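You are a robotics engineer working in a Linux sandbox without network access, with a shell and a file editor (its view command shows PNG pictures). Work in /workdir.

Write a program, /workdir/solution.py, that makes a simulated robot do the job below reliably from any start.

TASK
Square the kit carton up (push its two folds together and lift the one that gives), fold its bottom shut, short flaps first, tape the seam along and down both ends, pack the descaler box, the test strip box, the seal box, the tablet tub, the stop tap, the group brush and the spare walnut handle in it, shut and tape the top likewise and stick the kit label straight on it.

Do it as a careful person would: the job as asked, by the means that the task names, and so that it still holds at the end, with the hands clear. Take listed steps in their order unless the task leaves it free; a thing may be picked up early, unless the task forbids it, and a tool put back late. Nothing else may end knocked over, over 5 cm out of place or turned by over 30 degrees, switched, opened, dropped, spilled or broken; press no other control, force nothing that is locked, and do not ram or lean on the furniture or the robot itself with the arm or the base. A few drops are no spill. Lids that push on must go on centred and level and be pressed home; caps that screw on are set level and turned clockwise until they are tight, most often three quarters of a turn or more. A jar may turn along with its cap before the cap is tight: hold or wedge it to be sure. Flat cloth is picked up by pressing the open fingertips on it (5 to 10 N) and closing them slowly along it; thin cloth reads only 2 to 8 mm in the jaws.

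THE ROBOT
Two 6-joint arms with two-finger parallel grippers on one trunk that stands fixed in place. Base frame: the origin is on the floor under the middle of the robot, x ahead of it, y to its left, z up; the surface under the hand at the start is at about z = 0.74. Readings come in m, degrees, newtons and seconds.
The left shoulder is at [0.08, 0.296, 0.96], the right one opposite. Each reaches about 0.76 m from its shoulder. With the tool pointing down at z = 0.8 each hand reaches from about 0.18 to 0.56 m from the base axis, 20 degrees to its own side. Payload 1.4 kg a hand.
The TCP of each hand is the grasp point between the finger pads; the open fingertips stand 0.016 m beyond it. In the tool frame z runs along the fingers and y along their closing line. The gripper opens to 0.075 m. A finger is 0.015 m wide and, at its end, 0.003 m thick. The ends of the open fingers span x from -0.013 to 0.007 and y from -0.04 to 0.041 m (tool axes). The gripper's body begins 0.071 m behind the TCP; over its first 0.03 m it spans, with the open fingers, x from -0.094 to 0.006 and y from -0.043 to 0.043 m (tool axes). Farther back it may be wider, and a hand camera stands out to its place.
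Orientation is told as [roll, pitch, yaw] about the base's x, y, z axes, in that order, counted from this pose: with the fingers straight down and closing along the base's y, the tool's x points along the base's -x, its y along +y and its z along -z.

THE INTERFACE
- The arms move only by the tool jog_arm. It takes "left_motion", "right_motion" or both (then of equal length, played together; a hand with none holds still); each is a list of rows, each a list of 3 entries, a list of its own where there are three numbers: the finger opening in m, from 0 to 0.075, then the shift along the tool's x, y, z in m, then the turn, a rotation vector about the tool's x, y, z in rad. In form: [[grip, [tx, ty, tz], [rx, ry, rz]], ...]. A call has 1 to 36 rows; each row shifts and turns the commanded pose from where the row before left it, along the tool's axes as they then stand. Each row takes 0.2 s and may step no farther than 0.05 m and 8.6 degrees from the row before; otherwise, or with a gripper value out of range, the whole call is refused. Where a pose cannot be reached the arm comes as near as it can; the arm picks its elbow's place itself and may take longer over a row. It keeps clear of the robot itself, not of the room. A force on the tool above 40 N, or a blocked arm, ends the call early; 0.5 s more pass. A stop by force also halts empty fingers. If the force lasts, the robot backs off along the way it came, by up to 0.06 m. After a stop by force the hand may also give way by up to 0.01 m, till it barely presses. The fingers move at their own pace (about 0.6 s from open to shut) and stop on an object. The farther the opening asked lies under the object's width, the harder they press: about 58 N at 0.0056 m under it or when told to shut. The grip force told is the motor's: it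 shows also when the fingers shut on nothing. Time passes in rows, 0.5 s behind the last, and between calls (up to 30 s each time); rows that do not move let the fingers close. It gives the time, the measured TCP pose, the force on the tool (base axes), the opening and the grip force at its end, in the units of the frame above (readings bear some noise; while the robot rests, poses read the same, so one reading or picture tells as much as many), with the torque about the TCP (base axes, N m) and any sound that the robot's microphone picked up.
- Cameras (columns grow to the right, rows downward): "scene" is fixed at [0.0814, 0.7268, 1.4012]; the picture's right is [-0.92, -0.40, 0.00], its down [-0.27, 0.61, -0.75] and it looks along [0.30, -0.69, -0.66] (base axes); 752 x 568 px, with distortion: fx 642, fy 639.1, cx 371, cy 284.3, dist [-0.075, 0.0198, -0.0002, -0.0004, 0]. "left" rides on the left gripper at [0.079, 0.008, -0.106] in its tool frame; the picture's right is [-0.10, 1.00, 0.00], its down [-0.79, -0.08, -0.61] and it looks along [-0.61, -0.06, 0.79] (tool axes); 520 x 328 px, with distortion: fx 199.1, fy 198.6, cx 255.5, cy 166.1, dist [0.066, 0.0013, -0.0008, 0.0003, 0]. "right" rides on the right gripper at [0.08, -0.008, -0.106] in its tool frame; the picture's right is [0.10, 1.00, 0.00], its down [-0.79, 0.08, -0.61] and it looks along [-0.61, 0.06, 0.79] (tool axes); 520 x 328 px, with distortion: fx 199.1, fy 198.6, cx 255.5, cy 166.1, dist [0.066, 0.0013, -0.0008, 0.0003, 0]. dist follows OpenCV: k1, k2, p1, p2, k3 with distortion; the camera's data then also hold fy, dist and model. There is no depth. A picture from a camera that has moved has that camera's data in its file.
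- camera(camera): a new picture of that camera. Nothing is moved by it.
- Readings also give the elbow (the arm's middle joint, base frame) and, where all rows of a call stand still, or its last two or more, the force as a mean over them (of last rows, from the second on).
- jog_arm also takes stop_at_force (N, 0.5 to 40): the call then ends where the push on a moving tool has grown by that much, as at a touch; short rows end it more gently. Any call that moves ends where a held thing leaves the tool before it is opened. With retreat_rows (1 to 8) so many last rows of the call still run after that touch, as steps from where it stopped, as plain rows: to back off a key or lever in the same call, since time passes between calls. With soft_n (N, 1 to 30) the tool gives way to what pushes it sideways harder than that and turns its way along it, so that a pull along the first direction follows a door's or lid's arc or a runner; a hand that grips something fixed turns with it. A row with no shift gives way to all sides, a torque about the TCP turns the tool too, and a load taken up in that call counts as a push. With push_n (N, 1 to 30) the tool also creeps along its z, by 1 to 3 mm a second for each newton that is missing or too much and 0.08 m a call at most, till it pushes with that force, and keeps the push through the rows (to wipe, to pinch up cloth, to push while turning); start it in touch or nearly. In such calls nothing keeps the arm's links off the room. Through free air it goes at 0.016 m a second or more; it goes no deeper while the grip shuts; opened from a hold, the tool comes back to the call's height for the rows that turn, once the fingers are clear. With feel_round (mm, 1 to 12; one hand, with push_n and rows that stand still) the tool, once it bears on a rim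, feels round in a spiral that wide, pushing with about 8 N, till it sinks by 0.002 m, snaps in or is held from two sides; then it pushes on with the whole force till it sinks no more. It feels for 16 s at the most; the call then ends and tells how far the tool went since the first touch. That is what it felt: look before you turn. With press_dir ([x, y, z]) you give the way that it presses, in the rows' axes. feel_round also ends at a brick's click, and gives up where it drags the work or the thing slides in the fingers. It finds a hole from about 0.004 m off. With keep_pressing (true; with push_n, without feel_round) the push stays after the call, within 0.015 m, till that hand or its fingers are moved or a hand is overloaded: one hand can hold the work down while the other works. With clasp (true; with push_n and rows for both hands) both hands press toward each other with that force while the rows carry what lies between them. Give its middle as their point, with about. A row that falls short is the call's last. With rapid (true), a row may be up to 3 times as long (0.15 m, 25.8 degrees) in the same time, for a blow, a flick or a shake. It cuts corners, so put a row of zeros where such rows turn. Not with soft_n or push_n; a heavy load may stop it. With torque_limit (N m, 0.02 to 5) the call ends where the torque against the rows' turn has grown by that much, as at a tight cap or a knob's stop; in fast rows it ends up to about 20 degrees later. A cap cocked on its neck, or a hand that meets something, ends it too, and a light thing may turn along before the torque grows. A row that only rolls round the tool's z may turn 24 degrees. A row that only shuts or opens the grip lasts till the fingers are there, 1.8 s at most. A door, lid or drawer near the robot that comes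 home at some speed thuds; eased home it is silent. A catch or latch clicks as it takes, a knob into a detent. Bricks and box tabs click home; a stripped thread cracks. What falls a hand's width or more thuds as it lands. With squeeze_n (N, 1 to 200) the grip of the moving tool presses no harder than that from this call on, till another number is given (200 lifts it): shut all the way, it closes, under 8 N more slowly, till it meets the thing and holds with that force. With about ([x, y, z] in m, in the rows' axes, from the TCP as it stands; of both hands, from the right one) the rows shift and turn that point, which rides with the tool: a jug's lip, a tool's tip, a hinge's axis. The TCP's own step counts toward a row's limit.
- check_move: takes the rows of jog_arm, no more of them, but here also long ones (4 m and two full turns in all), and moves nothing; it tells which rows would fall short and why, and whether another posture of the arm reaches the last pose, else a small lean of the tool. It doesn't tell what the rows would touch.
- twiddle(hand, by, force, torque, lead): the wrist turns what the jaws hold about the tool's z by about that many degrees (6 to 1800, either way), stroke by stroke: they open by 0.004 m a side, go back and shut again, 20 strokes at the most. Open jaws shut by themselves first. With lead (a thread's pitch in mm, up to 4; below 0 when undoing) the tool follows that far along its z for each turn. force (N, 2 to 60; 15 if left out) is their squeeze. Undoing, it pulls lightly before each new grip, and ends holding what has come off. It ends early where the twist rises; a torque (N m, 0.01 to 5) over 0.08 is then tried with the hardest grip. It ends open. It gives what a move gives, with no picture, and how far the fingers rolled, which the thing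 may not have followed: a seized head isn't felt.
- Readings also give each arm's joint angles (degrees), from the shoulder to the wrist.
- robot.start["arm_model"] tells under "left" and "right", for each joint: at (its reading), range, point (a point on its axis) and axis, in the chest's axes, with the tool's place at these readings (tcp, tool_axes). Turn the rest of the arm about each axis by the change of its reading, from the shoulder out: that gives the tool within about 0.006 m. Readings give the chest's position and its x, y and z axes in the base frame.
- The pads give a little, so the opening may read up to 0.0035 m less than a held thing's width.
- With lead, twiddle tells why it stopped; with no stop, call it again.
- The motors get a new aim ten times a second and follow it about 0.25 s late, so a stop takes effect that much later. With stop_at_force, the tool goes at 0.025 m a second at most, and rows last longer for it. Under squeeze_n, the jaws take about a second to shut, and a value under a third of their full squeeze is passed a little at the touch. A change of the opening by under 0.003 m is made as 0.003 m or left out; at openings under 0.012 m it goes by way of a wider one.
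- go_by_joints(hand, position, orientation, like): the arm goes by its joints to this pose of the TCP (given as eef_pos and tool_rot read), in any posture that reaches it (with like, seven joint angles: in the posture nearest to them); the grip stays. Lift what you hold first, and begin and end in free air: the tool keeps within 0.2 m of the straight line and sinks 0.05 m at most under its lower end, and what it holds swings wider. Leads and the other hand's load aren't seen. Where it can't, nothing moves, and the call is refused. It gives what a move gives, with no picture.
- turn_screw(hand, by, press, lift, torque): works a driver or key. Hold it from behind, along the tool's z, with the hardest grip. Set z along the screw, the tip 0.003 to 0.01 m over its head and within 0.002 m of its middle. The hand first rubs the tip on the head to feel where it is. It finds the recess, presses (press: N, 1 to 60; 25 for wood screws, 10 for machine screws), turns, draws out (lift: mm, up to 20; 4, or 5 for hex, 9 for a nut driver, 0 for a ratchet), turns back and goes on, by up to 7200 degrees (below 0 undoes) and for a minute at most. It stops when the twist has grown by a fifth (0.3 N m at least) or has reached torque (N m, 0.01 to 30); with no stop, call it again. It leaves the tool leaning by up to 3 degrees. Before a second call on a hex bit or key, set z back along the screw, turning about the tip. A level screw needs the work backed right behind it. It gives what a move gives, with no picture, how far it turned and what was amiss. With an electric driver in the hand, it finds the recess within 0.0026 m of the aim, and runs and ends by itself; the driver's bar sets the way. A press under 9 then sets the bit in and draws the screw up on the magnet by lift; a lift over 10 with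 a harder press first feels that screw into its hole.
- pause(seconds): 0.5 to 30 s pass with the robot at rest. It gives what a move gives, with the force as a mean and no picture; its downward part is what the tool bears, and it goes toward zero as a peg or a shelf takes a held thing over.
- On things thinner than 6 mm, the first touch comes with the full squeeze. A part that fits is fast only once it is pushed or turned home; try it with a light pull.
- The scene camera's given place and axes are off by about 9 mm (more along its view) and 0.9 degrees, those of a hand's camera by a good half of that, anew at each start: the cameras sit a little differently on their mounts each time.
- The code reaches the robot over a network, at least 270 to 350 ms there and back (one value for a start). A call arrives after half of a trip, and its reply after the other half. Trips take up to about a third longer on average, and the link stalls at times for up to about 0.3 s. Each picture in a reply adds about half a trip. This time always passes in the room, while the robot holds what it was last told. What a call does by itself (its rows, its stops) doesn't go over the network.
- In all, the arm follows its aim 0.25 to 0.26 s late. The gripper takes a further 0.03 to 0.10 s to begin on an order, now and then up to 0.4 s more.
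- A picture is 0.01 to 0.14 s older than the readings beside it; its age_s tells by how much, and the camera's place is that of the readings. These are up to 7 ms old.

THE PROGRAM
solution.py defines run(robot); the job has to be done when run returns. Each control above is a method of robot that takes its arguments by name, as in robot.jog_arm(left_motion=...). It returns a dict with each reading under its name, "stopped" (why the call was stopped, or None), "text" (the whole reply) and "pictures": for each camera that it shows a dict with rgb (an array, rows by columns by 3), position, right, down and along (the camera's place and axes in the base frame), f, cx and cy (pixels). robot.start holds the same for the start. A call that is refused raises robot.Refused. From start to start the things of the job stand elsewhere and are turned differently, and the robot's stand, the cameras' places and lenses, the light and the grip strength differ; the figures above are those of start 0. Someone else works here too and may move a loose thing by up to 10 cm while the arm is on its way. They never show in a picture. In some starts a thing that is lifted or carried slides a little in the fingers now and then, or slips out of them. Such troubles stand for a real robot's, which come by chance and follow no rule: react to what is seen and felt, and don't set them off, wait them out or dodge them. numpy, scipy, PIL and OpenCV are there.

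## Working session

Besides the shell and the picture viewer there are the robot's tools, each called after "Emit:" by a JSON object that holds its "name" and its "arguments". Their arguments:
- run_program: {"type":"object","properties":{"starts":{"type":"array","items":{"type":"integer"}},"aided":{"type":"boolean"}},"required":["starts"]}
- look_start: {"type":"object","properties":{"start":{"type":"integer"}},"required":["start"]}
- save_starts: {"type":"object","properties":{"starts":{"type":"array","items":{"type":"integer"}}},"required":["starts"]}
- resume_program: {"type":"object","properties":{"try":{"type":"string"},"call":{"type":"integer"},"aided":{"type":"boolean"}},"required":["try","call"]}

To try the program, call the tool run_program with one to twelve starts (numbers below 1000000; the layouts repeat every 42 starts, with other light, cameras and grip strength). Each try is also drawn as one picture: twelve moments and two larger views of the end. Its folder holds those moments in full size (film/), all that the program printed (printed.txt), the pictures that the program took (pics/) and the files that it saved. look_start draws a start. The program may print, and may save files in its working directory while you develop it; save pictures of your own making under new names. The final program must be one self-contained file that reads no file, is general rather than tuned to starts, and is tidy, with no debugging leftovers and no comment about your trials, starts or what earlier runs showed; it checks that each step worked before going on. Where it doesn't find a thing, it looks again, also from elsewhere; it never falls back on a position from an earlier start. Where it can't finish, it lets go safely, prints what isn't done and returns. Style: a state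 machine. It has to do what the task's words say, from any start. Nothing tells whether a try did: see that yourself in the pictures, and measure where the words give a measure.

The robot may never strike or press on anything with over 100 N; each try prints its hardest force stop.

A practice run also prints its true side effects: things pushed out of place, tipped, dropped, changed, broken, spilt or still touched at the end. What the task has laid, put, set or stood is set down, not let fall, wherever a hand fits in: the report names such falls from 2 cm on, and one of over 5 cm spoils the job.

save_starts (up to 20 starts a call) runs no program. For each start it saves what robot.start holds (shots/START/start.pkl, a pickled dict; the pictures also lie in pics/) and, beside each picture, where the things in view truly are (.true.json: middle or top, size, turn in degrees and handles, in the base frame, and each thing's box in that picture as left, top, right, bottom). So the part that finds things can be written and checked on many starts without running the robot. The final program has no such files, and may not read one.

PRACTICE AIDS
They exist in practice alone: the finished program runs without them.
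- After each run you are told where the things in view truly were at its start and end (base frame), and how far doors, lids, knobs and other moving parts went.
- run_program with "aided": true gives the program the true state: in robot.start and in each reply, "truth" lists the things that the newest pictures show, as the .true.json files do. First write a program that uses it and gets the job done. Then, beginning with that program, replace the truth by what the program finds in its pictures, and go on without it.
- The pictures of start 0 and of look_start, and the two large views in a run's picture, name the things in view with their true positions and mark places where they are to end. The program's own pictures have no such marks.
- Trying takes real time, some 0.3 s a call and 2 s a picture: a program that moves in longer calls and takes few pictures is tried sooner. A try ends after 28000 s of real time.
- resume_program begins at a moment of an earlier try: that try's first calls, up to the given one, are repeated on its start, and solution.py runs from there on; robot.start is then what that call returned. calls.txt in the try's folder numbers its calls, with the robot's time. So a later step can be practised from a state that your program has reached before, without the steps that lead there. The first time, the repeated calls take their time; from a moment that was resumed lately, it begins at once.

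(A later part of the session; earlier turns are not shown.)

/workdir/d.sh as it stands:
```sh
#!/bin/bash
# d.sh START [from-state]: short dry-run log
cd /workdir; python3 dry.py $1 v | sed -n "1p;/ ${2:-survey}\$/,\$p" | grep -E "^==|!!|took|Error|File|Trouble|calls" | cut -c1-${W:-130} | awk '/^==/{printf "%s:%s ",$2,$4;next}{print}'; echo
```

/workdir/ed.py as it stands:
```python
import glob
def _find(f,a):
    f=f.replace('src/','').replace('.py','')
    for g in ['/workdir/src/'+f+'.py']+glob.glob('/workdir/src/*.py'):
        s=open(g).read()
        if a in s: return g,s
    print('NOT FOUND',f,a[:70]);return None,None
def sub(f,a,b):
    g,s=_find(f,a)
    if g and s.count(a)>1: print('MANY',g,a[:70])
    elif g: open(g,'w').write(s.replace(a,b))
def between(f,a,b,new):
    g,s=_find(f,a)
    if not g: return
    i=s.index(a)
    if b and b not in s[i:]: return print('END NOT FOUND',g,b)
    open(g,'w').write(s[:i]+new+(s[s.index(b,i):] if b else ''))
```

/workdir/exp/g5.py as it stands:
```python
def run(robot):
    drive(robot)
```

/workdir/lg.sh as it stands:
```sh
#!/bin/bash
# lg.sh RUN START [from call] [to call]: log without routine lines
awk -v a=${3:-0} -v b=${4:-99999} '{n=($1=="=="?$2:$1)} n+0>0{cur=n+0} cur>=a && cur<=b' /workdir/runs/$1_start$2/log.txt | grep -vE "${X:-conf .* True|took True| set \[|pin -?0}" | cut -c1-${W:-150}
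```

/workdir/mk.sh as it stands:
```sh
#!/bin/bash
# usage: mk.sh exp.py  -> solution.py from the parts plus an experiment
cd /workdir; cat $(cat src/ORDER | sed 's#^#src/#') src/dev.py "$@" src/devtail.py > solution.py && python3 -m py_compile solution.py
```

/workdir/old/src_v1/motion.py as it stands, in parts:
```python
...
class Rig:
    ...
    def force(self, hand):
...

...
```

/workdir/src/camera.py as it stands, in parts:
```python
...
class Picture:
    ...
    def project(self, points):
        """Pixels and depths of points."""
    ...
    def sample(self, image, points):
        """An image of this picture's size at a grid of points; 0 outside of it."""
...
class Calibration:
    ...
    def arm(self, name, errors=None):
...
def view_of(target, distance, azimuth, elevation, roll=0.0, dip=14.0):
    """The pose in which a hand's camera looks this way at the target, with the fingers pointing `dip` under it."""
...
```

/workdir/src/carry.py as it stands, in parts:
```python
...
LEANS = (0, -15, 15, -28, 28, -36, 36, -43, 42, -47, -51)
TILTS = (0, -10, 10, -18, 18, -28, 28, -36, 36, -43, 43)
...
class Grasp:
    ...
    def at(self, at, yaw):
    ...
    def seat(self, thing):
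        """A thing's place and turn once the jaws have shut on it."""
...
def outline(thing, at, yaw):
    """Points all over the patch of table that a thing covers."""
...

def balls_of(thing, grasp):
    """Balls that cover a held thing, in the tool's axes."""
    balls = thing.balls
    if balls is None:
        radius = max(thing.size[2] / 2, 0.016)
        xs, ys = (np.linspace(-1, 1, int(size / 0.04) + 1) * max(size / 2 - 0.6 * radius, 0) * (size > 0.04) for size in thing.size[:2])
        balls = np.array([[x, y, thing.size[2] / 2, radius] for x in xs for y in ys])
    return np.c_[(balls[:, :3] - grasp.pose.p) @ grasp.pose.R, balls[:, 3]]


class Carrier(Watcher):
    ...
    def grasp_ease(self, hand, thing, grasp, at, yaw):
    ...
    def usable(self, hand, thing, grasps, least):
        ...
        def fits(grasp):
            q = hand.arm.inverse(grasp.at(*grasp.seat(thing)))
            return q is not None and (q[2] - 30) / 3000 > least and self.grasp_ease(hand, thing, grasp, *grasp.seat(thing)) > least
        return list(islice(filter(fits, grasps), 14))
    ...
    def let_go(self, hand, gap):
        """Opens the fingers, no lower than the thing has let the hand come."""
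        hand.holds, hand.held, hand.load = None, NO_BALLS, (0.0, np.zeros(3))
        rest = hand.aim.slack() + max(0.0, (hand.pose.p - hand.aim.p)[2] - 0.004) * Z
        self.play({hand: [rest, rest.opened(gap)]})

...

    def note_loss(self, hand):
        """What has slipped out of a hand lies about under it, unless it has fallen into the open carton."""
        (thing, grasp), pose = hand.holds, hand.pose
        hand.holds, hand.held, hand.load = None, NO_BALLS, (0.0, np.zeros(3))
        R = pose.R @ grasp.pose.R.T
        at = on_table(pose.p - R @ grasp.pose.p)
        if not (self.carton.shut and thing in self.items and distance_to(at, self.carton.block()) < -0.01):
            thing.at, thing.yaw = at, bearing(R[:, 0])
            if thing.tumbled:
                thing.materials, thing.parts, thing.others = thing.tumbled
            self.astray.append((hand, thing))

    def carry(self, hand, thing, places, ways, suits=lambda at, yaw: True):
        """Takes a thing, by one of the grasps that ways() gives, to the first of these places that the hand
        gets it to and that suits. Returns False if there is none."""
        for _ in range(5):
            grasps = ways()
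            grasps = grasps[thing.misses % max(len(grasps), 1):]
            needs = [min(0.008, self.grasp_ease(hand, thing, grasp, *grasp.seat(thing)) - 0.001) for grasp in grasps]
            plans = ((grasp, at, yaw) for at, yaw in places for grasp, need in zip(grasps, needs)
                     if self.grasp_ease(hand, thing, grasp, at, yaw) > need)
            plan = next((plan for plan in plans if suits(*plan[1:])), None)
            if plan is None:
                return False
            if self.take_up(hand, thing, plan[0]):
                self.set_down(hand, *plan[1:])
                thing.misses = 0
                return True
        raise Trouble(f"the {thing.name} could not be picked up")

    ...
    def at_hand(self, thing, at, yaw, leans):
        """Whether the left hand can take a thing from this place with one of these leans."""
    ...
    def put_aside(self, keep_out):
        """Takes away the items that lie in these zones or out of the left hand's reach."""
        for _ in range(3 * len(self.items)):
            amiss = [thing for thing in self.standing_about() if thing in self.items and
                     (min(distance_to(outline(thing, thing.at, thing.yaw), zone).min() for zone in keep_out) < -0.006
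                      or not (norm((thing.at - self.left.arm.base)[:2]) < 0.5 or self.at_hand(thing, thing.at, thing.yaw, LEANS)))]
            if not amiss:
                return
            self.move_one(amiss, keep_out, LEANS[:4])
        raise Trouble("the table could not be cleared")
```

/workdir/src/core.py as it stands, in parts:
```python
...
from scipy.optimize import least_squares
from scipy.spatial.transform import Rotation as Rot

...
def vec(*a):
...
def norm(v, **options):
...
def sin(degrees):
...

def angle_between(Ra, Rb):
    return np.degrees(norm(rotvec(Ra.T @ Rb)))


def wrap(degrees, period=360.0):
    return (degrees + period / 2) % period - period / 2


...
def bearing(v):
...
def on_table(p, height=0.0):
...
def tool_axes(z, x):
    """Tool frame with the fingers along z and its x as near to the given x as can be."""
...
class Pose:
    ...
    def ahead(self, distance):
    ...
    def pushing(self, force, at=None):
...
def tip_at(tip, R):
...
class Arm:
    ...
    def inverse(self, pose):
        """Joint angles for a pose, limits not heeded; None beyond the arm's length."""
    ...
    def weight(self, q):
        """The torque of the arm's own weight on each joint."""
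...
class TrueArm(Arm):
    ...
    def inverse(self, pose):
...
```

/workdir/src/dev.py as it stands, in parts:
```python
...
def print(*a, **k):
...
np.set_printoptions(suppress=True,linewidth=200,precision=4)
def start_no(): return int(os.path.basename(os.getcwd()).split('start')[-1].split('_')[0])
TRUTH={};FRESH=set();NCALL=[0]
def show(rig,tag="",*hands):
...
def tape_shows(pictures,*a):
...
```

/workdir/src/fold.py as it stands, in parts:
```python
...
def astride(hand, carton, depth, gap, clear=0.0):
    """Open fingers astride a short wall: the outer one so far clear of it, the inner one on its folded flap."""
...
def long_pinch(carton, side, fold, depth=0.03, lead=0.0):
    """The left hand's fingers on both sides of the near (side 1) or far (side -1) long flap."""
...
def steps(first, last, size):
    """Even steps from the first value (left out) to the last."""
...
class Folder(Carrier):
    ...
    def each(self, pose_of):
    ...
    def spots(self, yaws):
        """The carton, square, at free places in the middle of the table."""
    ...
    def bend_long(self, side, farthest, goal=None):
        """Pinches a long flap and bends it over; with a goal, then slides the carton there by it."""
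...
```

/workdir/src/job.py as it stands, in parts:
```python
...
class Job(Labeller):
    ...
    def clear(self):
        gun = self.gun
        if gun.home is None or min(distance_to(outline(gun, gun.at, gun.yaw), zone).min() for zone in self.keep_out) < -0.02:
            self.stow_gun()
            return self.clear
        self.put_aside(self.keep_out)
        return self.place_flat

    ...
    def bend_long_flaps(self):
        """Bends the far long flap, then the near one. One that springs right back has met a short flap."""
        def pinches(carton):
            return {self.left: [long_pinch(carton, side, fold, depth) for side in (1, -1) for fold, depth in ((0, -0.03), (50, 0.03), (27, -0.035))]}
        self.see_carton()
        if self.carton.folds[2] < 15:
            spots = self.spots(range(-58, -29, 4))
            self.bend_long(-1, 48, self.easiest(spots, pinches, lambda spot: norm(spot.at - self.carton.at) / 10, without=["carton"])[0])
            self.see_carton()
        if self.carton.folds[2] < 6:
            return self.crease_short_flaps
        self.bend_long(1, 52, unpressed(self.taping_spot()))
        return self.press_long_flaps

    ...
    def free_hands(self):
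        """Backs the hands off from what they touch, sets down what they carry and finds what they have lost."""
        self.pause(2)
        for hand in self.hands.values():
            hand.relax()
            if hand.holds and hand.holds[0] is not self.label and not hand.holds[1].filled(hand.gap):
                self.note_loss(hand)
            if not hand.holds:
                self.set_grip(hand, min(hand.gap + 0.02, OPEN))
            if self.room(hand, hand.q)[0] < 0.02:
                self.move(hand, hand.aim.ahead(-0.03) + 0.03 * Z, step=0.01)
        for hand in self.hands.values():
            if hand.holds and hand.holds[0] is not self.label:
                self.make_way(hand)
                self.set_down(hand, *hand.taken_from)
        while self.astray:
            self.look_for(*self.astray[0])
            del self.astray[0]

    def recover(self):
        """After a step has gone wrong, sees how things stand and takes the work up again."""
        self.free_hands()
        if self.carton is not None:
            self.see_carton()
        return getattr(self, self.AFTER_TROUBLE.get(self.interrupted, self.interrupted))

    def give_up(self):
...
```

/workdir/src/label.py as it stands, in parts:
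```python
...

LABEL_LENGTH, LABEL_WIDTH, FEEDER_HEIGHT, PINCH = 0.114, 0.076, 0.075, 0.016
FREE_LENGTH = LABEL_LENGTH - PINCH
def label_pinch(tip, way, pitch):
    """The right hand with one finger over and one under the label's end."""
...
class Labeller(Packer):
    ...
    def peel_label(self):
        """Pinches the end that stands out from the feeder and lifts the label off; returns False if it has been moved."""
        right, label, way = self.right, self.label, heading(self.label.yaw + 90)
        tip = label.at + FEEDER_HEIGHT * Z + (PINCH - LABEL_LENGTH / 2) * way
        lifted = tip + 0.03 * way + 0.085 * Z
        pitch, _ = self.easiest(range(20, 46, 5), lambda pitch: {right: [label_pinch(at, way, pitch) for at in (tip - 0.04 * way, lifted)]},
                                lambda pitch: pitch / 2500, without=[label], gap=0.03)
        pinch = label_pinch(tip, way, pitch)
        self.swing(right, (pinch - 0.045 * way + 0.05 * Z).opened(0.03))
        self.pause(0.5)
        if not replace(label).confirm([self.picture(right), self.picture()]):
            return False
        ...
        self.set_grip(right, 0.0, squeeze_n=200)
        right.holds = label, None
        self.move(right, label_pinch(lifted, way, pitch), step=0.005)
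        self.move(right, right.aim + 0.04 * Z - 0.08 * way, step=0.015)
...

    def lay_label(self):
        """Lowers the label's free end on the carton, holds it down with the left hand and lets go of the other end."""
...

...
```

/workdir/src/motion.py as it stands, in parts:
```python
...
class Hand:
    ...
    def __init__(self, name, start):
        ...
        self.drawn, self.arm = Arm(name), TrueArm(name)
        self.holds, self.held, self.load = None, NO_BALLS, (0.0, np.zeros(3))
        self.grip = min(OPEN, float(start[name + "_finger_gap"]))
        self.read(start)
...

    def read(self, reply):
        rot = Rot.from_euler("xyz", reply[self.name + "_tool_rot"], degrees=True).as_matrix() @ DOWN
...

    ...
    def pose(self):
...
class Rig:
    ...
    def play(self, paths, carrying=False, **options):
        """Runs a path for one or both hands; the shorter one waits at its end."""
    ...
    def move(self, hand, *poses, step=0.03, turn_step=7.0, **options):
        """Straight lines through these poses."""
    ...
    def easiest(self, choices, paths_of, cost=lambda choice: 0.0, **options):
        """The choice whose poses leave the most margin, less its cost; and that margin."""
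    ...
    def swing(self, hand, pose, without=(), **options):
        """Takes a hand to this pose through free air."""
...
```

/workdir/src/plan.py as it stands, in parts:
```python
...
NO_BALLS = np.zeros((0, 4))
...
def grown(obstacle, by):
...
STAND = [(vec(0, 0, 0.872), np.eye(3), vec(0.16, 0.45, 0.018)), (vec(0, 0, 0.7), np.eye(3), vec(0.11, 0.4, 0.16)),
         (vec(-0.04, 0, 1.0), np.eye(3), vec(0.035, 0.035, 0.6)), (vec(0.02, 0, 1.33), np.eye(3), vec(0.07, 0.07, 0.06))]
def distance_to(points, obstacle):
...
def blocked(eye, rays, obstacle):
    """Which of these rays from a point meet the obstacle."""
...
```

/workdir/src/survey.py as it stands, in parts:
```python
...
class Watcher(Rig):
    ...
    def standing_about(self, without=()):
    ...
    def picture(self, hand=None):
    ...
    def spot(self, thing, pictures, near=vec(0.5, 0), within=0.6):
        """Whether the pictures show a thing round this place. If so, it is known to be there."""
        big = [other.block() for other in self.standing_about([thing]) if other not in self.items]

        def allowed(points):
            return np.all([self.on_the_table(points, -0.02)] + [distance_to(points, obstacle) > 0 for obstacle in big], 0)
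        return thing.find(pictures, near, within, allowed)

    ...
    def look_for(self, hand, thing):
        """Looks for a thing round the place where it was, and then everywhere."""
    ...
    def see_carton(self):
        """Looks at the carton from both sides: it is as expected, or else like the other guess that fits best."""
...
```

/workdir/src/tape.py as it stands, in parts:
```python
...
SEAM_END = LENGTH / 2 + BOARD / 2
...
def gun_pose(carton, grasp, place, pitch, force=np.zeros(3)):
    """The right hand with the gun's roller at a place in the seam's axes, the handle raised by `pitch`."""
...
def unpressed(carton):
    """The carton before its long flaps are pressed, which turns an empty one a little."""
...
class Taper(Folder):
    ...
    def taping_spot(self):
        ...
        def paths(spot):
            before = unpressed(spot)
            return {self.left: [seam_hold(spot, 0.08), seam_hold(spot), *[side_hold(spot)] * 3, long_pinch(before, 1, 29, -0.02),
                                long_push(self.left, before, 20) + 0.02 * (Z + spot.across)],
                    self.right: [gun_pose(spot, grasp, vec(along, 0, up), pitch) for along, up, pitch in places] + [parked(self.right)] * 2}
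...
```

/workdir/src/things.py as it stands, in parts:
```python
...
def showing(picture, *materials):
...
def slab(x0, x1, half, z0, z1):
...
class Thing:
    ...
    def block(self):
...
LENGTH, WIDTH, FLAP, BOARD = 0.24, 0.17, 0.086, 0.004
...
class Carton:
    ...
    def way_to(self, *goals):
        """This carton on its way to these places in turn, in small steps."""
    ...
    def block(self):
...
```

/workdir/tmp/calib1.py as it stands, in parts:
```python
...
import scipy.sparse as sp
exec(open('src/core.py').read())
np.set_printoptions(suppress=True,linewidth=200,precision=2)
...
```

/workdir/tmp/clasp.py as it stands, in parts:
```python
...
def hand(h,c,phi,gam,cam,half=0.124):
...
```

Emit:
{"name": "resume_program", "arguments": {"try": "089_start54", "call": 658, "aided": true}}

```text
start 54: the program ran to its end; ended at 1342 s after 86 calls; force stops 0; side effects: none; picture: runs/092_start54/film.png
truly, at the start (base frame, m): kit carton middle [0.396, -0.022, 0.742], turned -107.0 degrees; descaler box middle [0.326, 0.357, 0.757], turned -108.0 degrees; kit carton inside top [0.353, -0.01, 0.828], turned -107.0 degrees; test strip box middle [0.483, 0.44, 0.751], turned -32.0 degrees; seal box middle [0.479, 0.211, 0.753], turned 119.0 degrees; tablet tub middle [0.304, 0.221, 0.759], turned -74.0 degrees; stop tap middle [0.404, 0.302, 0.758], turned 112.0 degrees; group brush middle [0.601, 0.252, 0.755], turned 7.0 degrees; spare walnut handle middle [0.606, 0.096, 0.754], turned -90.0 degrees; kit label middle [0.596, -0.195, 0.815], turned -75.0 degrees; kit carton front bottom flap middle [0.306, 0.005, 0.742], turned to 0.0 degrees (shut 90.0, open 0.0); kit carton back bottom flap middle [0.257, -0.158, 0.752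], turned to 0.0 degrees (shut 90.0, open 0.0); kit carton left bottom flap middle [0.32, 0.037, 0.749], turned to 0.0 degrees (shut 90.0, open 0.0); kit carton back wall middle [0.347, -0.185, 0.752], turned to 178.0 degrees (shut 90.0, open 0.0); kit carton left wall middle [0.406, 0.011, 0.749], turned to 2.0 degrees (shut 90.0, open 0.0); kit carton front top flap middle [0.485, -0.049, 0.742], turned to 0.0 degrees (shut 90.0, open 0.0)
truly, at the end (base frame, m): kit carton middle [0.461, 0.002, 0.792], turned -89.0 degrees; tablet tub middle [0.331, -0.005, 0.801], turned 18.0 degrees; stop tap middle [0.425, 0.001, 0.816], turned 91.0 degrees; kit label middle [0.596, -0.195, 0.815], turned -75.0 degrees; kit carton left top flap middle [0.373, 0.121, 0.882], turned to 0.0 degrees (shut 90.0, open 0.0); kit carton right top flap middle [0.376, -0.124, 0.882], turned to -1.5 degrees (shut 90.0, open 0.0); kit carton back top flap middle [0.289, -0.003, 0.886], turned to 1.2 degrees (shut 90.0, open 0.0); kit carton left wall middle [0.373, 0.121, 0.792], turned to 89.0 degrees (shut 90.0, open 0.0); kit carton right wall middle [0.376, -0.122, 0.792], turned to 89.0 degrees (shut 90.0, open 0.0); kit carton back wall middle [0.288, -0.003, 0.792], turned to 91.0 degrees (shut 90.0, open 0.0); kit carton right bottom flap middle [0.375, -0.079, 0.746], turned to 89.9 degrees (shut 90.0, open 0.0); kit carton left bottom flap middle [0.374, 0.078, 0.746], turned to 89.9 degrees (shut 90.0, open 0.0); kit carton front top flap middle [0.462, 0.002, 0.886], turned to -0.9 degrees (shut 90.0, open 0.0)
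truly, parts that move: kit carton front bottom flap turns from 90 (shut) to 0 (open) degrees: 0 at the start, -0.5 to 90.3 on the way, 90.2 at the end; kit carton back bottom flap turns from 90 (shut) to 0 (open) degrees: 0 at the start, -1.5 to 90.3 on the way, 90.2 at the end; kit carton left bottom flap turns from 90 (shut) to 0 (open) degrees: 0 at the start, -0.3 to 153.8 on the way, 89.9 at the end; kit carton back wall turns from 90 (shut) to 0 (open) degrees: 178 at the start, 45 to 178 on the way, 91 at the end; kit carton left wall turns from 90 (shut) to 0 (open) degrees: 2 at the start, 2 to 135 on the way, 89 at the end; kit carton front top flap turns from 90 (shut) to 0 (open) degrees: 0 at the start, -0.9 to 5.7 on the way, -0.9 at the end; kit carton back top flap turns from 90 (shut) to 0 (open) degrees: 0 at the start, 0 to 1.5 on the way, 1.2 at the end; kit carton left top flap turns from 90 (shut) to 0 (open) degrees: 0 at the start, 0 to 0 on the way, 0 at the end
```

```bash
cd /workdir && W=150 ./lg.sh 091 61 | grep -v '^!!' | head -24; W=150 ./lg.sh 092 54 | grep -E 'inside|let go|==|Trou'
```

```text
== 688 1273s recover
695 spot tablet tub True q0.74 v2.0 -3,0,-0 TILT180
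701 SEE q0.91 n3 372 0 y-90 s90 f0/0 err [0 0 1] max 2 y-90 t90 th=89 rb=90 
== 701 1290s pack
701 take tablet tub l at[0.39 0.52] el109 w52 lean1 tilt0
710 1309s shut | l [0.39  0.517 0.773] off[ 1  0 -1] 0d g48  y-90 t90 th=89 rb=90 
725 inside tablet tub ('-1 -43 61', -77, 180) 
== 725 1335s pack
725 take stop tap l at[0.59 0.32] el60 w22 lean15 tilt0
738 1356s shut | l [0.594 0.324 0.759] off[ 0  1 -2] 0d g24  y-90 t90 th=89 fb=90 lb=90 
744 1367s let go | l [0.276 0.56  0.777] off[ 1  0 15] 0d g24  y-90 t90 th=89 rb=90 
== 746 1370s pack
746 take stop tap l at[0.28 0.56] el109 w22 lean1 tilt0
753 1379s shut | l [0.274 0.562 0.76 ] off[-1  0 -1] 0d g24  y-90 t90 th=89 rb=90 
Trouble in pack: the move was stopped: stopped in row 4 (left hand): the held thing left the tool; the commanded pose is now the measured one
== 756 1386s recover
763 spot stop tap True q0.62 v2.0 -2,1,0
769 SEE q0.90 n3 372 0 y-89 s90 f0/0 err [0 0 1] max 3 y-90 t90 th=89 rb=90 
== 769 1404s pack
769 take stop tap l at[0.33 0.54] el100 w22 lean1 tilt0
776 1421s shut | l [0.334 0.541 0.759] off[-2  1 -2] 1d g24  y-90 t90 th=89 rb=90 
790 inside stop tap ('-1 48 76', 0, 10) 
== 790 1446s pack
796 SEE q0.90 n3 372 0 y-90 s90 f0/0 err [0 0 1] max 2 y-90 t90 th=89 rb=90 
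== 658 1181s pack
672 1212s let go | l [ 0.372 -0.007  0.779] off[ 5 -8 12] 3d g18  y-89 t90 th=89 bb=90 fb=90 lb=90 
675 inside roup brush ('-6 -5 22', -2, 0) 
== 675 1217s pack
695 inside seal box ('-5 54 44', 0, 9) 
== 695 1254s pack
718 inside tablet tub ('3 -45 61', -74, 0) 
== 718 1294s pack
738 inside stop tap ('-1 49 76', 0, 9) 
== 738 1333s pack
== 744 1340s fold_short_flaps
```

View /workdir/runs/089_start42/film.png

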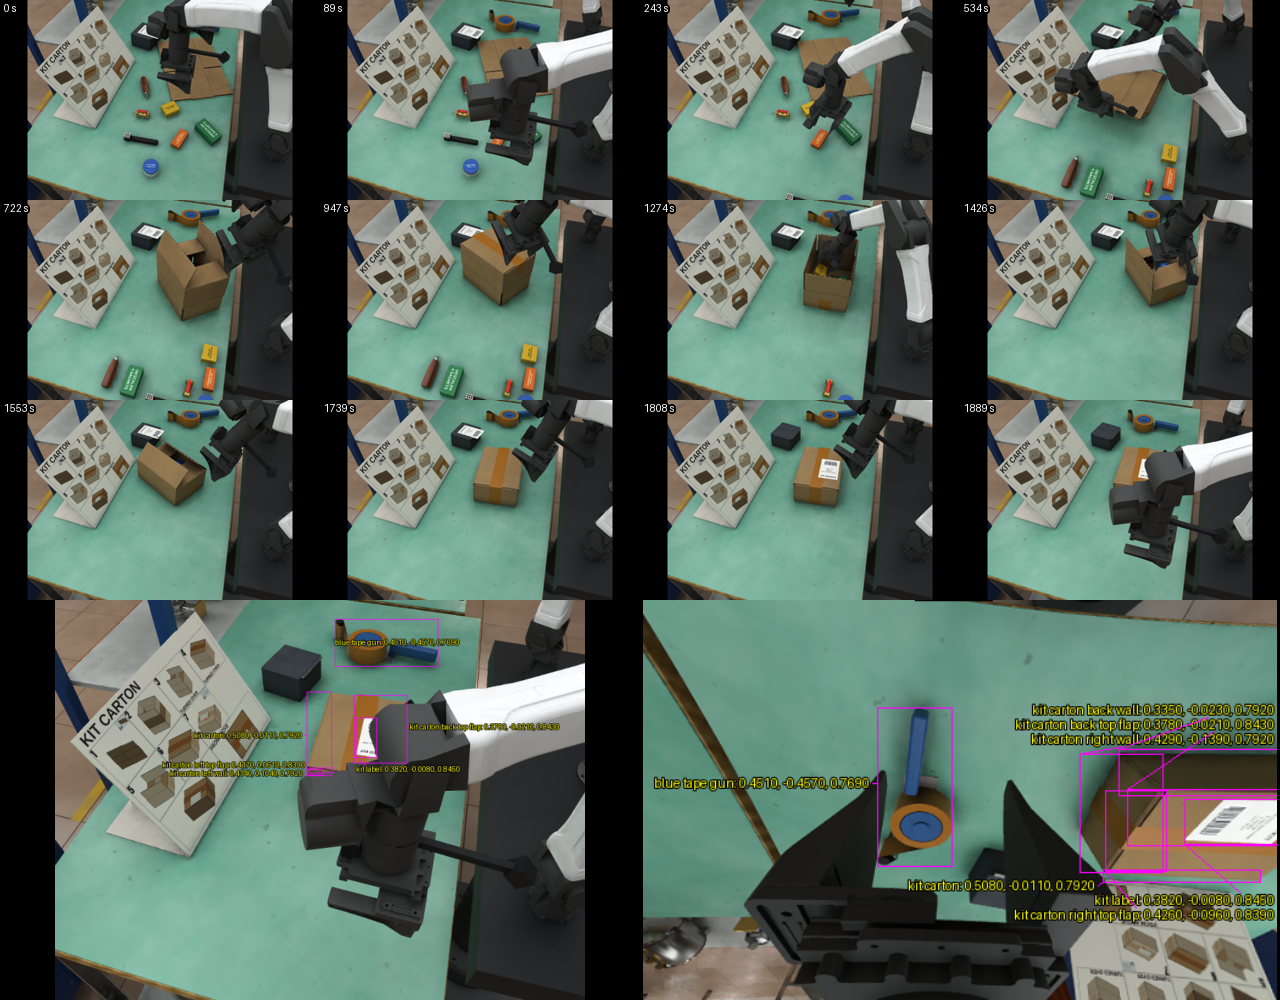

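```bash
cd /workdir && python3 - <<'E'
from ed import *
between('carry','''    def note_loss(self, hand):''','''    def carry(self''','''    def note_loss(self, hand):
        """What has slipped out of a hand lies about under it."""
        (thing, grasp), pose = hand.holds, hand.pose
        hand.holds, hand.held, hand.load = None, NO_BALLS, (0.0, np.zeros(3))
        R = pose.R @ grasp.pose.R.T
        thing.at, thing.yaw = on_table(pose.p - R @ grasp.pose.p), bearing(R[:, 0])
        if thing.tumbled:
            thing.materials, thing.parts, thing.others = thing.tumbled
        self.astray.append((hand, thing))

    def find_lost(self, hand, thing):
        """An item that has slipped over the open carton is inside, unless it is seen beside it."""
        if not (self.carton.shut and thing in self.items and distance_to(thing.at, self.carton.block()) < 0.03):
            self.look_for(hand, thing)
        elif not self.spot(thing, self.see_carton(), self.carton.at, 0.3):
            thing.at = None

''')
sub('job','self.look_for(*self.astray[0])','self.find_lost(*self.astray[0])')
sub('survey','''for other in self.standing_about([thing]) if other not in self.items]
''','''for other in self.standing_about([thing]) if other not in self.items]
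        if thing in self.items and self.carton is not None and self.carton.standing:
            big.append(grown(self.carton.block(), 0.005))
''')
sub('label','''        right.holds = label, None
''','''        right.holds, right.taken_from = (label, None), pinch
''')
sub('label','''    def lay_label(self):''','''    def put_label_back(self):
        right, pinch = self.right, self.right.taken_from
        self.swing(right, pinch + 0.07 * Z)
        self.move(right, pinch + 0.01 * Z, step=0.01)
        self.let_go(right, 0.02)
        self.move(right, pinch.ahead(-0.04) + 0.02 * Z, step=0.01)

    def lay_label(self):''')
sub('job','''        self.free_hands()
        return self.return_gun
''','''        self.free_hands()
        if self.right.holds:
            self.put_label_back()
        return self.return_gun
''')
sub('motion','''        self.holds, self.held, self.load = None, NO_BALLS, (0.0, np.zeros(3))
        self.grip =''','''        self.empty()
        self.taken_from = None
        self.grip =''')
sub('motion','''    def read(self, reply):''','''    def empty(self):
        """Holds no thing by any grasp: nothing to keep clear of the room, and no weight."""
        self.holds, self.held, self.load = None, NO_BALLS, (0.0, np.zeros(3))

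    def read(self, reply):''')
s=open('src/carry.py').read();s=s.replace('hand.holds, hand.held, hand.load = None, NO_BALLS, (0.0, np.zeros(3))','hand.empty()');open('src/carry.py','w').write(s)
s=open('src/core.py').read()
s='''"""Squares a flat carton, tapes its bottom, packs a kit, tapes the top and sticks a label on, with two arms.

The layers, each built on the one before:
    Rig       moves the soft arms along true poses, clear of each other and of the room
    Watcher   calibrates cameras and arms, and finds things by their colours and outlines
    Carrier   picks things up and sets them down
    Folder    squares, turns and folds the carton
    Taper     works the tape gun
    Packer    puts the items in
    Labeller  sticks the label on
    Job       the state machine
Lengths are in m, angles in degrees and forces in N.
"""
'''+s
open('src/core.py','w').write(s)
E
cat $(sed 's#^#src/#' src/ORDER) > tmp/final.py; python3 - <<'E'
import ast,re,collections
s=open('/workdir/tmp/final.py').read();t=ast.parse(s)
names=set()
for n in ast.walk(t):
    if isinstance(n,(ast.FunctionDef,ast.ClassDef)): names.add(n.name)
    if isinstance(n,ast.Name) and isinstance(n.ctx,ast.Store): names.add(n.id)
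    if isinstance(n,ast.Attribute) and isinstance(n.ctx,ast.Store): names.add(n.attr)
    if isinstance(n,ast.alias): names.add(n.asname or n.name)
print([n for n in names if len(re.findall(r'\b'+n+r'\b',s))<2])
for f in ast.walk(t):
    if isinstance(f,ast.FunctionDef):
        st={n.id for n in ast.walk(f) if isinstance(n,ast.Name) and isinstance(n.ctx,ast.Store)}|{a.arg for a in f.args.args}
        ld={n.id for n in ast.walk(f) if isinstance(n,ast.Name) and isinstance(n.ctx,ast.Load)}
        if st-ld-{'_','self'}: print(f.name,st-ld)
L=s.split('\n');print(len(L),collections.Counter(len(l)//10*10 for l in L if len(l)>=120))
E
python3 -m pyflakes tmp/final.py; python3 -m pycodestyle --version; python3 -m black --version
```

```text
['__add__', '__sub__', 'angle_between', 'LABEL_WIDTH']
obstacles {'without', 'self'}
2678 Counter({120: 60, 130: 24, 140: 10, 150: 2})
python3.13: No module named pyflakes
python3.13: No module named pycodestyle
python3.13: No module named black
```

```bash
cd /workdir && awk 'length>130{print FILENAME":"FNR": "$0}' $(sed 's#^#src/#' src/ORDER) | cut -c1-200
```

```text
src/camera.py:164:     return np.mean((-0.7 * depth < down) & (down < 0.1 * depth) & (np.abs(right) < 1.1 * depth) & ~blocked(eye, points - eye, STAND[0]))
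src/things.py:91:         return [cv2.convexHull(np.clip((self.picture.project(part)[0] - self.corner) * self.zoom * 16, -1e5, 1e5).astype(np.int32))
src/things.py:225:                  others=-0.1, yaws=range(0, 180, 15), hold=(0.0, height - 0.018), width=width, tilt=bearing((width, height - 0.006)), squeeze=8.0)
src/things.py:239:             Thing("spare walnut handle", ["walnut"], [slab(-0.0575, 0.01, 0.013, 0.002, 0.026), slab(0.01, 0.042, 0.009, 0.005, 0.023),
src/survey.py:81:                 pose = view_of(target, norm(way), bearing(way), np.degrees(np.arcsin(-way[2] / norm(way))), chance.uniform(-100, 100))
src/carry.py:39:     tip = max(corner + width / 2 * abs(sin(tilt)) if tilt else max(corner + 0.003, thing.hold[1]), 0.034 - R[2] @ vec(0.085, 0, -0.128))
src/carry.py:75:         xs, ys = (np.linspace(-1, 1, int(size / 0.04) + 1) * max(size / 2 - 0.6 * radius, 0) * (size > 0.04) for size in thing.size[:2])
src/carry.py:91:             return q is not None and (q[2] - 30) / 3000 > least and self.grasp_ease(hand, thing, grasp, *grasp.seat(thing)) > least
src/carry.py:197:         pull = next((pull for pull in pulls if all(distance_to(outline(thing, thing.at + share * pull, thing.yaw), other).min() > 0
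src/carry.py:230:         tiers = (((0,), 0.007, leans), ((0,), 0.003, leans), ((0,), 0.003, LEANS), (TILTS, 0.007, LEANS), (TILTS, 0.003, LEANS), (TILTS, 0.0, LEANS))
src/carry.py:251:                       or not (norm((thing.at - self.left.arm.base)[:2]) < 0.5 or self.at_hand(thing, thing.at, thing.yaw, LEANS)))]
src/fold.py:100:     return tip_at(touch - s * np.interp(fold, (35, 55, 85), (0.015, 0.025, 0.04)) * u, tool_axes(fingers, -X)).pushing(force * way)
src/fold.py:143:         self.track(self.each(lambda hand: [pose.pushing(force) + felt[hand] for pose in way[hand]]), chunk=5, most=0.9 * norm(force), within=0.004)
src/fold.py:259:             return [clasp_pose(hand, point + 0.003 * Z, u, pitch - 5, 0.018), clasp_pose(hand, point + 0.03 * Z, u, pitch - 45, 0.06)]
src/fold.py:288:             self.track(self.each(lambda hand: [short_pinch(hand, carton) for carton in start.way_to(goal, goal)]), chunk=4, most=6.0, within=0.004)
src/fold.py:314:         self.play(self.each(lambda hand: [astride(hand, carton, deep, 0.06, 0.008).pushing(np.interp(deep, (-0.02, 0), (0, -6)) * Z)
src/fold.py:318:             self.track(self.each(lambda hand: [astride(hand, carton, depth, gap).pushing(-5 * Z) for gap in (0.05, 0.042, 0.034, 0.034)]),
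src/fold.py:340:         self.play({left: [long_pinch(carton, side, fold, lead=min(fold, 5)).pushing(-5 * Z) for fold in (first, *steps(first, farthest, 5))]})
src/fold.py:361:         self.track(self.each(lambda hand: [long_push(hand, carton, fold, force(fold)) for fold in steps(first, 90, 4)]), most=6.0, within=0.006)
src/tape.py:51:         seen = (picture.sample(np.float32(showing(picture, "cardboard", "tape", "orange", "walnut", "brass", "black")), patches) > 0.99).all(1)
src/tape.py:93:         places = ((-wall - 0.04, -TAIL, 106), (-wall, 0.012, 104), (wall - 0.02, 0.012, 34), (wall, -0.035, 32), (wall + 0.04, -TAIL, 62))
src/tape.py:99:                     self.right: [gun_pose(spot, grasp, vec(along, 0, up), pitch) for along, up, pitch in places] + [parked(self.right)] * 2}
src/tape.py:103:             return self.easiest(self.spots(range(-50, -25, 3)), paths, lambda spot: norm(spot.at - best) / 5 + abs(spot.yaw + 32) / 700,
src/tape.py:184:         ends = [tape_shows(pictures, carton.top + s * (SEAM_END + BOARD / 2) * u - steps(0.01, 0.038, 0.007)[:, None] * Z, s * u, w)
src/label.py:46:         pitch, _ = self.easiest(range(20, 46, 5), lambda pitch: {right: [label_pinch(at, way, pitch) for at in (tip - 0.04 * way, lifted)]},
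src/job.py:6:     MOST_VISITS = {"pack": 30, "recover": 10, "place_flat": 12, "turn_over": 9, "take_gun": 10, "check_flaps": 12, "face_carton": 10}
src/job.py:62:                     self.right: [fork_pose(flat, 2, 0.007)[0].opened(OPEN) + 0.02 * flat.along] + [fork_pose(flat, skew, 0.03)[0] for skew in (60, 125)]}
src/job.py:102:         ways = [(180, lean, 0.015 + 0.008 * (lean > 0)) for lean in (-15, -5, -25, 8, 13, 18)] + [(0, lean, -0.015) for lean in (6, 18, 28, -10, -25)]
src/job.py:172:             return {self.left: [long_pinch(carton, side, fold, depth) for side in (1, -1) for fold, depth in ((0, -0.03), (50, 0.03), (27, -0.035))]}
src/job.py:176:             self.bend_long(-1, 48, self.easiest(spots, pinches, lambda spot: norm(spot.at - self.carton.at) / 10, without=["carton"])[0])
```

```bash
cd /workdir && cat $(sed 's#^#src/#' src/ORDER) > tmp/before.py && python3 - <<'E'
from ed import *
sub('camera','''    return np.mean((-0.7 * depth < down) & (down < 0.1 * depth) & (np.abs(right) < 1.1 * depth) & ~blocked(eye, points - eye, STAND[0]))''','''    framed = (-0.7 * depth < down) & (down < 0.1 * depth) & (np.abs(right) < 1.1 * depth)
    return np.mean(framed & ~blocked(eye, points - eye, STAND[0]))''')
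sub('things','''        return [cv2.convexHull(np.clip((self.picture.project(part)[0] - self.corner) * self.zoom * 16, -1e5, 1e5).astype(np.int32))
                for part in parts]''','''        pixels = ((self.picture.project(part)[0] - self.corner) * self.zoom * 16 for part in parts)
        return [cv2.convexHull(np.clip(some, -1e5, 1e5).astype(np.int32)) for some in pixels]''')
sub('things','width=width, tilt=bearing((width, height - 0.006)), squeeze=8.0)','width=width,\n                 tilt=bearing((width, height - 0.006)), squeeze=8.0)')
sub('things','''["walnut"], [slab(-0.0575, 0.01, 0.013, 0.002, 0.026), slab(0.01, 0.042, 0.009, 0.005, 0.023),
                                                      slab(0.042''','''["walnut"],
                  [slab(-0.0575, 0.01, 0.013, 0.002, 0.026), slab(0.01, 0.042, 0.009, 0.005, 0.023),
                   slab(0.042''')
sub('survey','''                pose = view_of(target, norm(way), bearing(way), np.degrees(np.arcsin(-way[2] / norm(way))), chance.uniform(-100, 100))''','''                elevation = np.degrees(np.arcsin(-way[2] / norm(way)))
                pose = view_of(target, norm(way), bearing(way), elevation, chance.uniform(-100, 100))''')
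sub('carry','''    tip = max(corner + width / 2 * abs(sin(tilt)) if tilt else max(corner + 0.003, thing.hold[1]), 0.034 - R[2] @ vec(0.085, 0, -0.128))''','''    over_the_table = corner + width / 2 * abs(sin(tilt)) if tilt else max(corner + 0.003, thing.hold[1])
    camera_clear = 0.034 - R[2] @ vec(0.085, 0, -0.128)
    tip = max(over_the_table, camera_clear)''')
sub('carry','''* (size > 0.04) for size in thing.size[:2])''','''* (size > 0.04)
                  for size in thing.size[:2])''')
sub('carry','''            q = hand.arm.inverse(grasp.at(*grasp.seat(thing)))
            return q is not None and (q[2] - 30) / 3000 > least and self.grasp_ease(hand, thing, grasp, *grasp.seat(thing)) > least''','''            seat = grasp.seat(thing)
            q = hand.arm.inverse(grasp.at(*seat))
            return q is not None and (q[2] - 30) / 3000 > least and self.grasp_ease(hand, thing, grasp, *seat) > least''')
sub('carry','''        pull = next((pull for pull in pulls if all(distance_to(outline(thing, thing.at + share * pull, thing.yaw), other).min() > 0
                                                   for other in others for share in (0.5, 1))), None)''','''        pull = next((pull for pull in pulls
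                     if all(gap_to(thing, thing.at + share * pull, others) > 0 for share in (0.5, 1))), None)''')
sub('carry','''def balls_of(''','''def gap_to(thing, at, blocks):
    """How far a thing at this place is from the nearest block; below 0 inside of one."""
    return min(distance_to(outline(thing, at, thing.yaw), obstacle).min() for obstacle in blocks)


def balls_of(''')
sub('carry','''((0,), 0.003, LEANS), (TILTS, 0.007''','''((0,), 0.003, LEANS),
                 (TILTS, 0.007''')
between('carry','''        for _ in range(3 * len(self.items)):''','''            if not amiss:''','''        def handy(thing):
            return norm((thing.at - self.left.arm.base)[:2]) < 0.5 or self.at_hand(thing, thing.at, thing.yaw, LEANS)
        for _ in range(3 * len(self.items)):
            amiss = [thing for thing in self.standing_about()
                     if thing in self.items and (gap_to(thing, thing.at, keep_out) < -0.006 or not handy(thing))]
''')
sub('job','min(distance_to(outline(gun, gun.at, gun.yaw), zone).min() for zone in self.keep_out) < -0.02','gap_to(gun, gun.at, self.keep_out) < -0.02')
sub('fold','''    return tip_at(touch - s * np.interp(fold, (35, 55, 85), (0.015, 0.025, 0.04)) * u, tool_axes(fingers, -X)).pushing(force * way)''','''    touch = touch - s * np.interp(fold, (35, 55, 85), (0.015, 0.025, 0.04)) * u
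    return tip_at(touch, tool_axes(fingers, -X)).pushing(force * way)''')
sub('fold','for pose in way[hand]]), chunk=5','for pose in way[hand]]),\n                   chunk=5')
sub('fold','pitch - 5, 0.018), clasp_pose','pitch - 5, 0.018),\n                    clasp_pose')
sub('fold','start.way_to(goal, goal)]), chunk=4','start.way_to(goal, goal)]),\n                       chunk=4')
sub('fold','''        self.play(self.each(lambda hand: [astride(hand, carton, deep, 0.06, 0.008).pushing(np.interp(deep, (-0.02, 0), (0, -6)) * Z)
''','''        force = lambda deep: np.interp(deep, (-0.02, 0), (0, -6)) * Z
        self.play(self.each(lambda hand: [astride(hand, carton, deep, 0.06, 0.008).pushing(force(deep))
''')
sub('fold','''.pushing(-5 * Z) for gap in (0.05, 0.042, 0.034, 0.034)]),
                       within''','''.pushing(-5 * Z)
                                               for gap in (0.05, 0.042, 0.034, 0.034)]), within''')
sub('fold','.pushing(-5 * Z) for fold in (first,','.pushing(-5 * Z)\n                          for fold in (first,')
sub('fold','for fold in steps(first, 90, 4)]), most','for fold in steps(first, 90, 4)]),\n                   most')
sub('tape','''        seen = (picture.sample(np.float32(showing(picture, "cardboard", "tape", "orange", "walnut", "brass", "black")), patches) > 0.99).all(1)''','''        brownish = np.float32(showing(picture, "cardboard", "tape", "orange", "walnut", "brass", "black"))
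        seen = (picture.sample(brownish, patches) > 0.99).all(1)''')
sub('tape','(wall - 0.02, 0.012, 34), (wall,','(wall - 0.02, 0.012, 34),\n                  (wall,')
sub('tape','''            before = unpressed(spot)
''','''            before = unpressed(spot)
            stroke = [gun_pose(spot, grasp, vec(along, 0, up), pitch) for along, up, pitch in places]
''')
sub('tape','self.right: [gun_pose(spot, grasp, vec(along, 0, up), pitch) for along, up, pitch in places] +','self.right: stroke +')
sub('tape','''paths, lambda spot: norm(spot.at - best) / 5 + abs(spot.yaw + 32) / 700,
                                without=["carton"], touch=0.02)[0]''','''paths, without=["carton"], touch=0.02,
                                cost=lambda spot: norm(spot.at - best) / 5 + abs(spot.yaw + 32) / 700)[0]''')
sub('tape','''        ends = [tape_shows(pictures, carton.top + s * (SEAM_END + BOARD / 2) * u - steps(0.01, 0.038, 0.007)[:, None] * Z, s * u, w)
                for s in (-1, 1)]''','''        below = carton.top - steps(0.01, 0.038, 0.007)[:, None] * Z
        ends = [tape_shows(pictures, below + s * (SEAM_END + BOARD / 2) * u, s * u, w) for s in (-1, 1)]''')
sub('label','''        pitch, _ = self.easiest(range(20, 46, 5), lambda pitch: {right: [label_pinch(at, way, pitch) for at in (tip - 0.04 * way, lifted)]},
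                                lambda pitch: pitch / 2500, without=[label], gap=0.03)''','''        ends = lambda pitch: {right: [label_pinch(at, way, pitch) for at in (tip - 0.04 * way, lifted)]}
        pitch, _ = self.easiest(range(20, 46, 5), ends, lambda pitch: pitch / 2500, without=[label], gap=0.03)''')
sub('label','LABEL_LENGTH, LABEL_WIDTH, FEEDER_HEIGHT, PINCH = 0.114, 0.076, 0.075, 0.016','LABEL_LENGTH, FEEDER_HEIGHT, PINCH = 0.114, 0.075, 0.016')
sub('job','"take_gun": 10, "check_flaps"','"take_gun": 12,\n                   "check_flaps"')
sub('job','0.02 * flat.along] + [fork_pose','0.02 * flat.along]\n                    + [fork_pose')
sub('job','''(-15, -5, -25, 8, 13, 18)] + [(0,''','''(-15, -5, -25, 8, 13, 18)]
        ways += [(0,''')
sub('job','''long_pinch(carton, side, fold, depth) for side in (1, -1) for fold''','''long_pinch(carton, side, fold, depth)
                                for side in (1, -1) for fold''')
sub('job','''            spots = self.spots(range(-58, -29, 4))
            self.bend_long(-1, 48, self.easiest(spots, pinches, lambda spot: norm(spot.at - self.carton.at) / 10, without=["carton"])[0])''','''            spot, _ = self.easiest(self.spots(range(-58, -29, 4)), pinches, without=["carton"],
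                                   cost=lambda spot: norm(spot.at - self.carton.at) / 10)
            self.bend_long(-1, 48, spot)''')
s=open('src/core.py').read()
a=s.index('def angle_between');b=s.index('def wrap(')
fn=s[a:b];open('src/core.py','w').write(s[:a]+s[b:])
sub('dev','def start_no()',fn.rstrip()+'\ndef start_no()')
E
awk 'length>130{print FILENAME":"FNR": "$0}' $(sed 's#^#src/#' src/ORDER) | cut -c1-200; cat $(sed 's#^#src/#' src/ORDER) | python3 -c "
import sys,re
s=sys.stdin.read();compile(s,'x','exec')
L=s.split('\n')
for i,l in enumerate(L):
    if l.startswith('# ------') or l.startswith('def ') or l.startswith('class ') or l.startswith('@'):
        k=0
        while i-k-1>=0 and L[i-k-1]=='': k+=1
        if k!=2 and not L[i-1].startswith('@') and not (i>1 and L[i-2].startswith('# ---')): print(i,k,l[:80])
"; ./mk.sh exp/g5.py && ./d.sh 7 | tail -5
```

```text
25 1 # ---------------------------------------------------------------- geometry
1602 1 # ---------------------------------------------------------------- squaring, tur
1975 0 # ---------------------------------------------------------------- taping
511:pack 525 took True l z[ 0.  0. -1.] tw0 gap52
536:pack 546 took True l z[ 0.  0. -1.] tw0 gap22
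557:pack 560:fold_short_flaps 579:crease_short_flaps 597:bend_long_flaps 628:press_long_flaps 645:check_flaps 648:take_gun 659 took True r z[ 0.1  0.  -1. ] tw0 gap22
659:tape_seam 732:lay_gun 741:check_flaps 744:face_carton 755:face_carton 755:check_tape 755:take_label 771:stick_label 783:rub_label 798:return_gun 809 took True r z[ 0.3 -0.  -1. ] tw0 gap22
816:return_gun 816:withdraw 
```

```bash
cd /workdir && ls runs/089_start42/pics | wc -l && python3 - <<'E'
exec(open('/workdir/lib.py').read())
best=[]
for f in sorted(glob.glob('runs/089_start42/pics/*.png'))[:36]:
    im=cv2.imread(f)
    if 'scene' in f: continue
    g=im.astype(int);w=((g.min(2)>130)&(g.max(2)-g.min(2)<30)).mean();best.append((w,f))
best.sort(reverse=True);print(best[:4])
ims=[cv2.resize(cv2.imread(f),None,fx=2,fy=2,interpolation=cv2.INTER_CUBIC)[::-1,::-1] for w,f in best[:2]]
cv2.imwrite('tmp/e.png',np.vstack(ims))
E
```

```text
308
[(np.float64(0.33087476547842404), 'runs/089_start42/pics/026_left.png'), (np.float64(0.22603775797373357), 'runs/089_start42/pics/033_left.png'), (np.float64(0.22096036585365852), 'runs/089_start42/pics/045_left.png'), (np.float64(0.218515478424015), 'runs/089_start42/pics/030_left.png')]
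```

View /workdir/tmp/e.png

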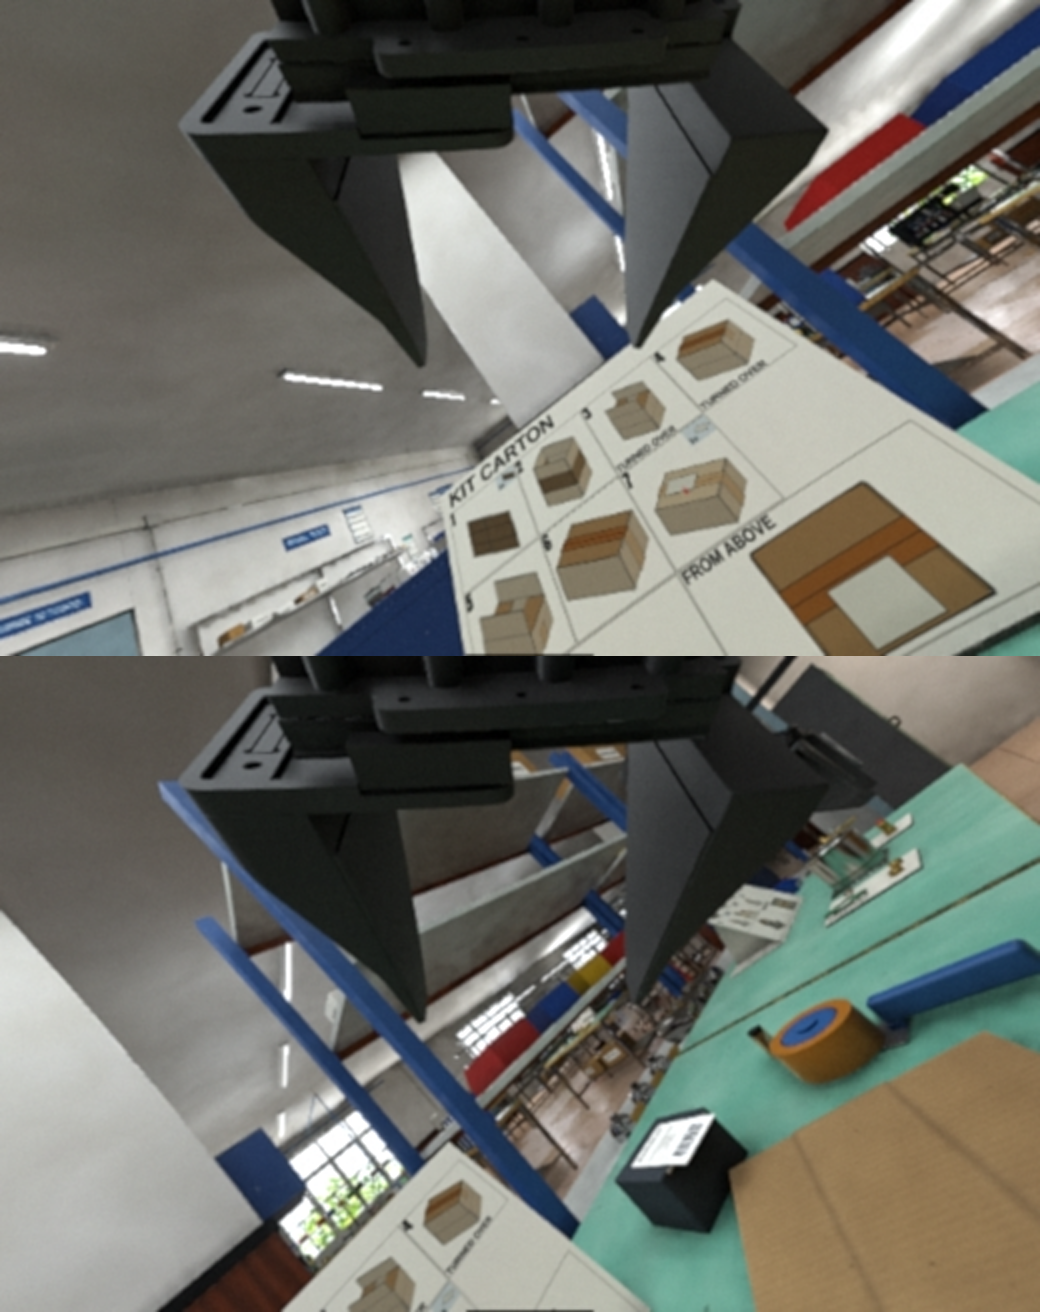

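```bash
cd /workdir && printf '\n\n' >> src/fold.py && printf '\n' >> src/carry.py && sed -i 's/^from scipy.spatial.transform import Rotation as Rot$/&\n/' src/core.py && ./mk.sh exp/g5.py && cat exp/g5.py && cp -r src old/src_093
```

```text
def run(robot):
    drive(robot)
```

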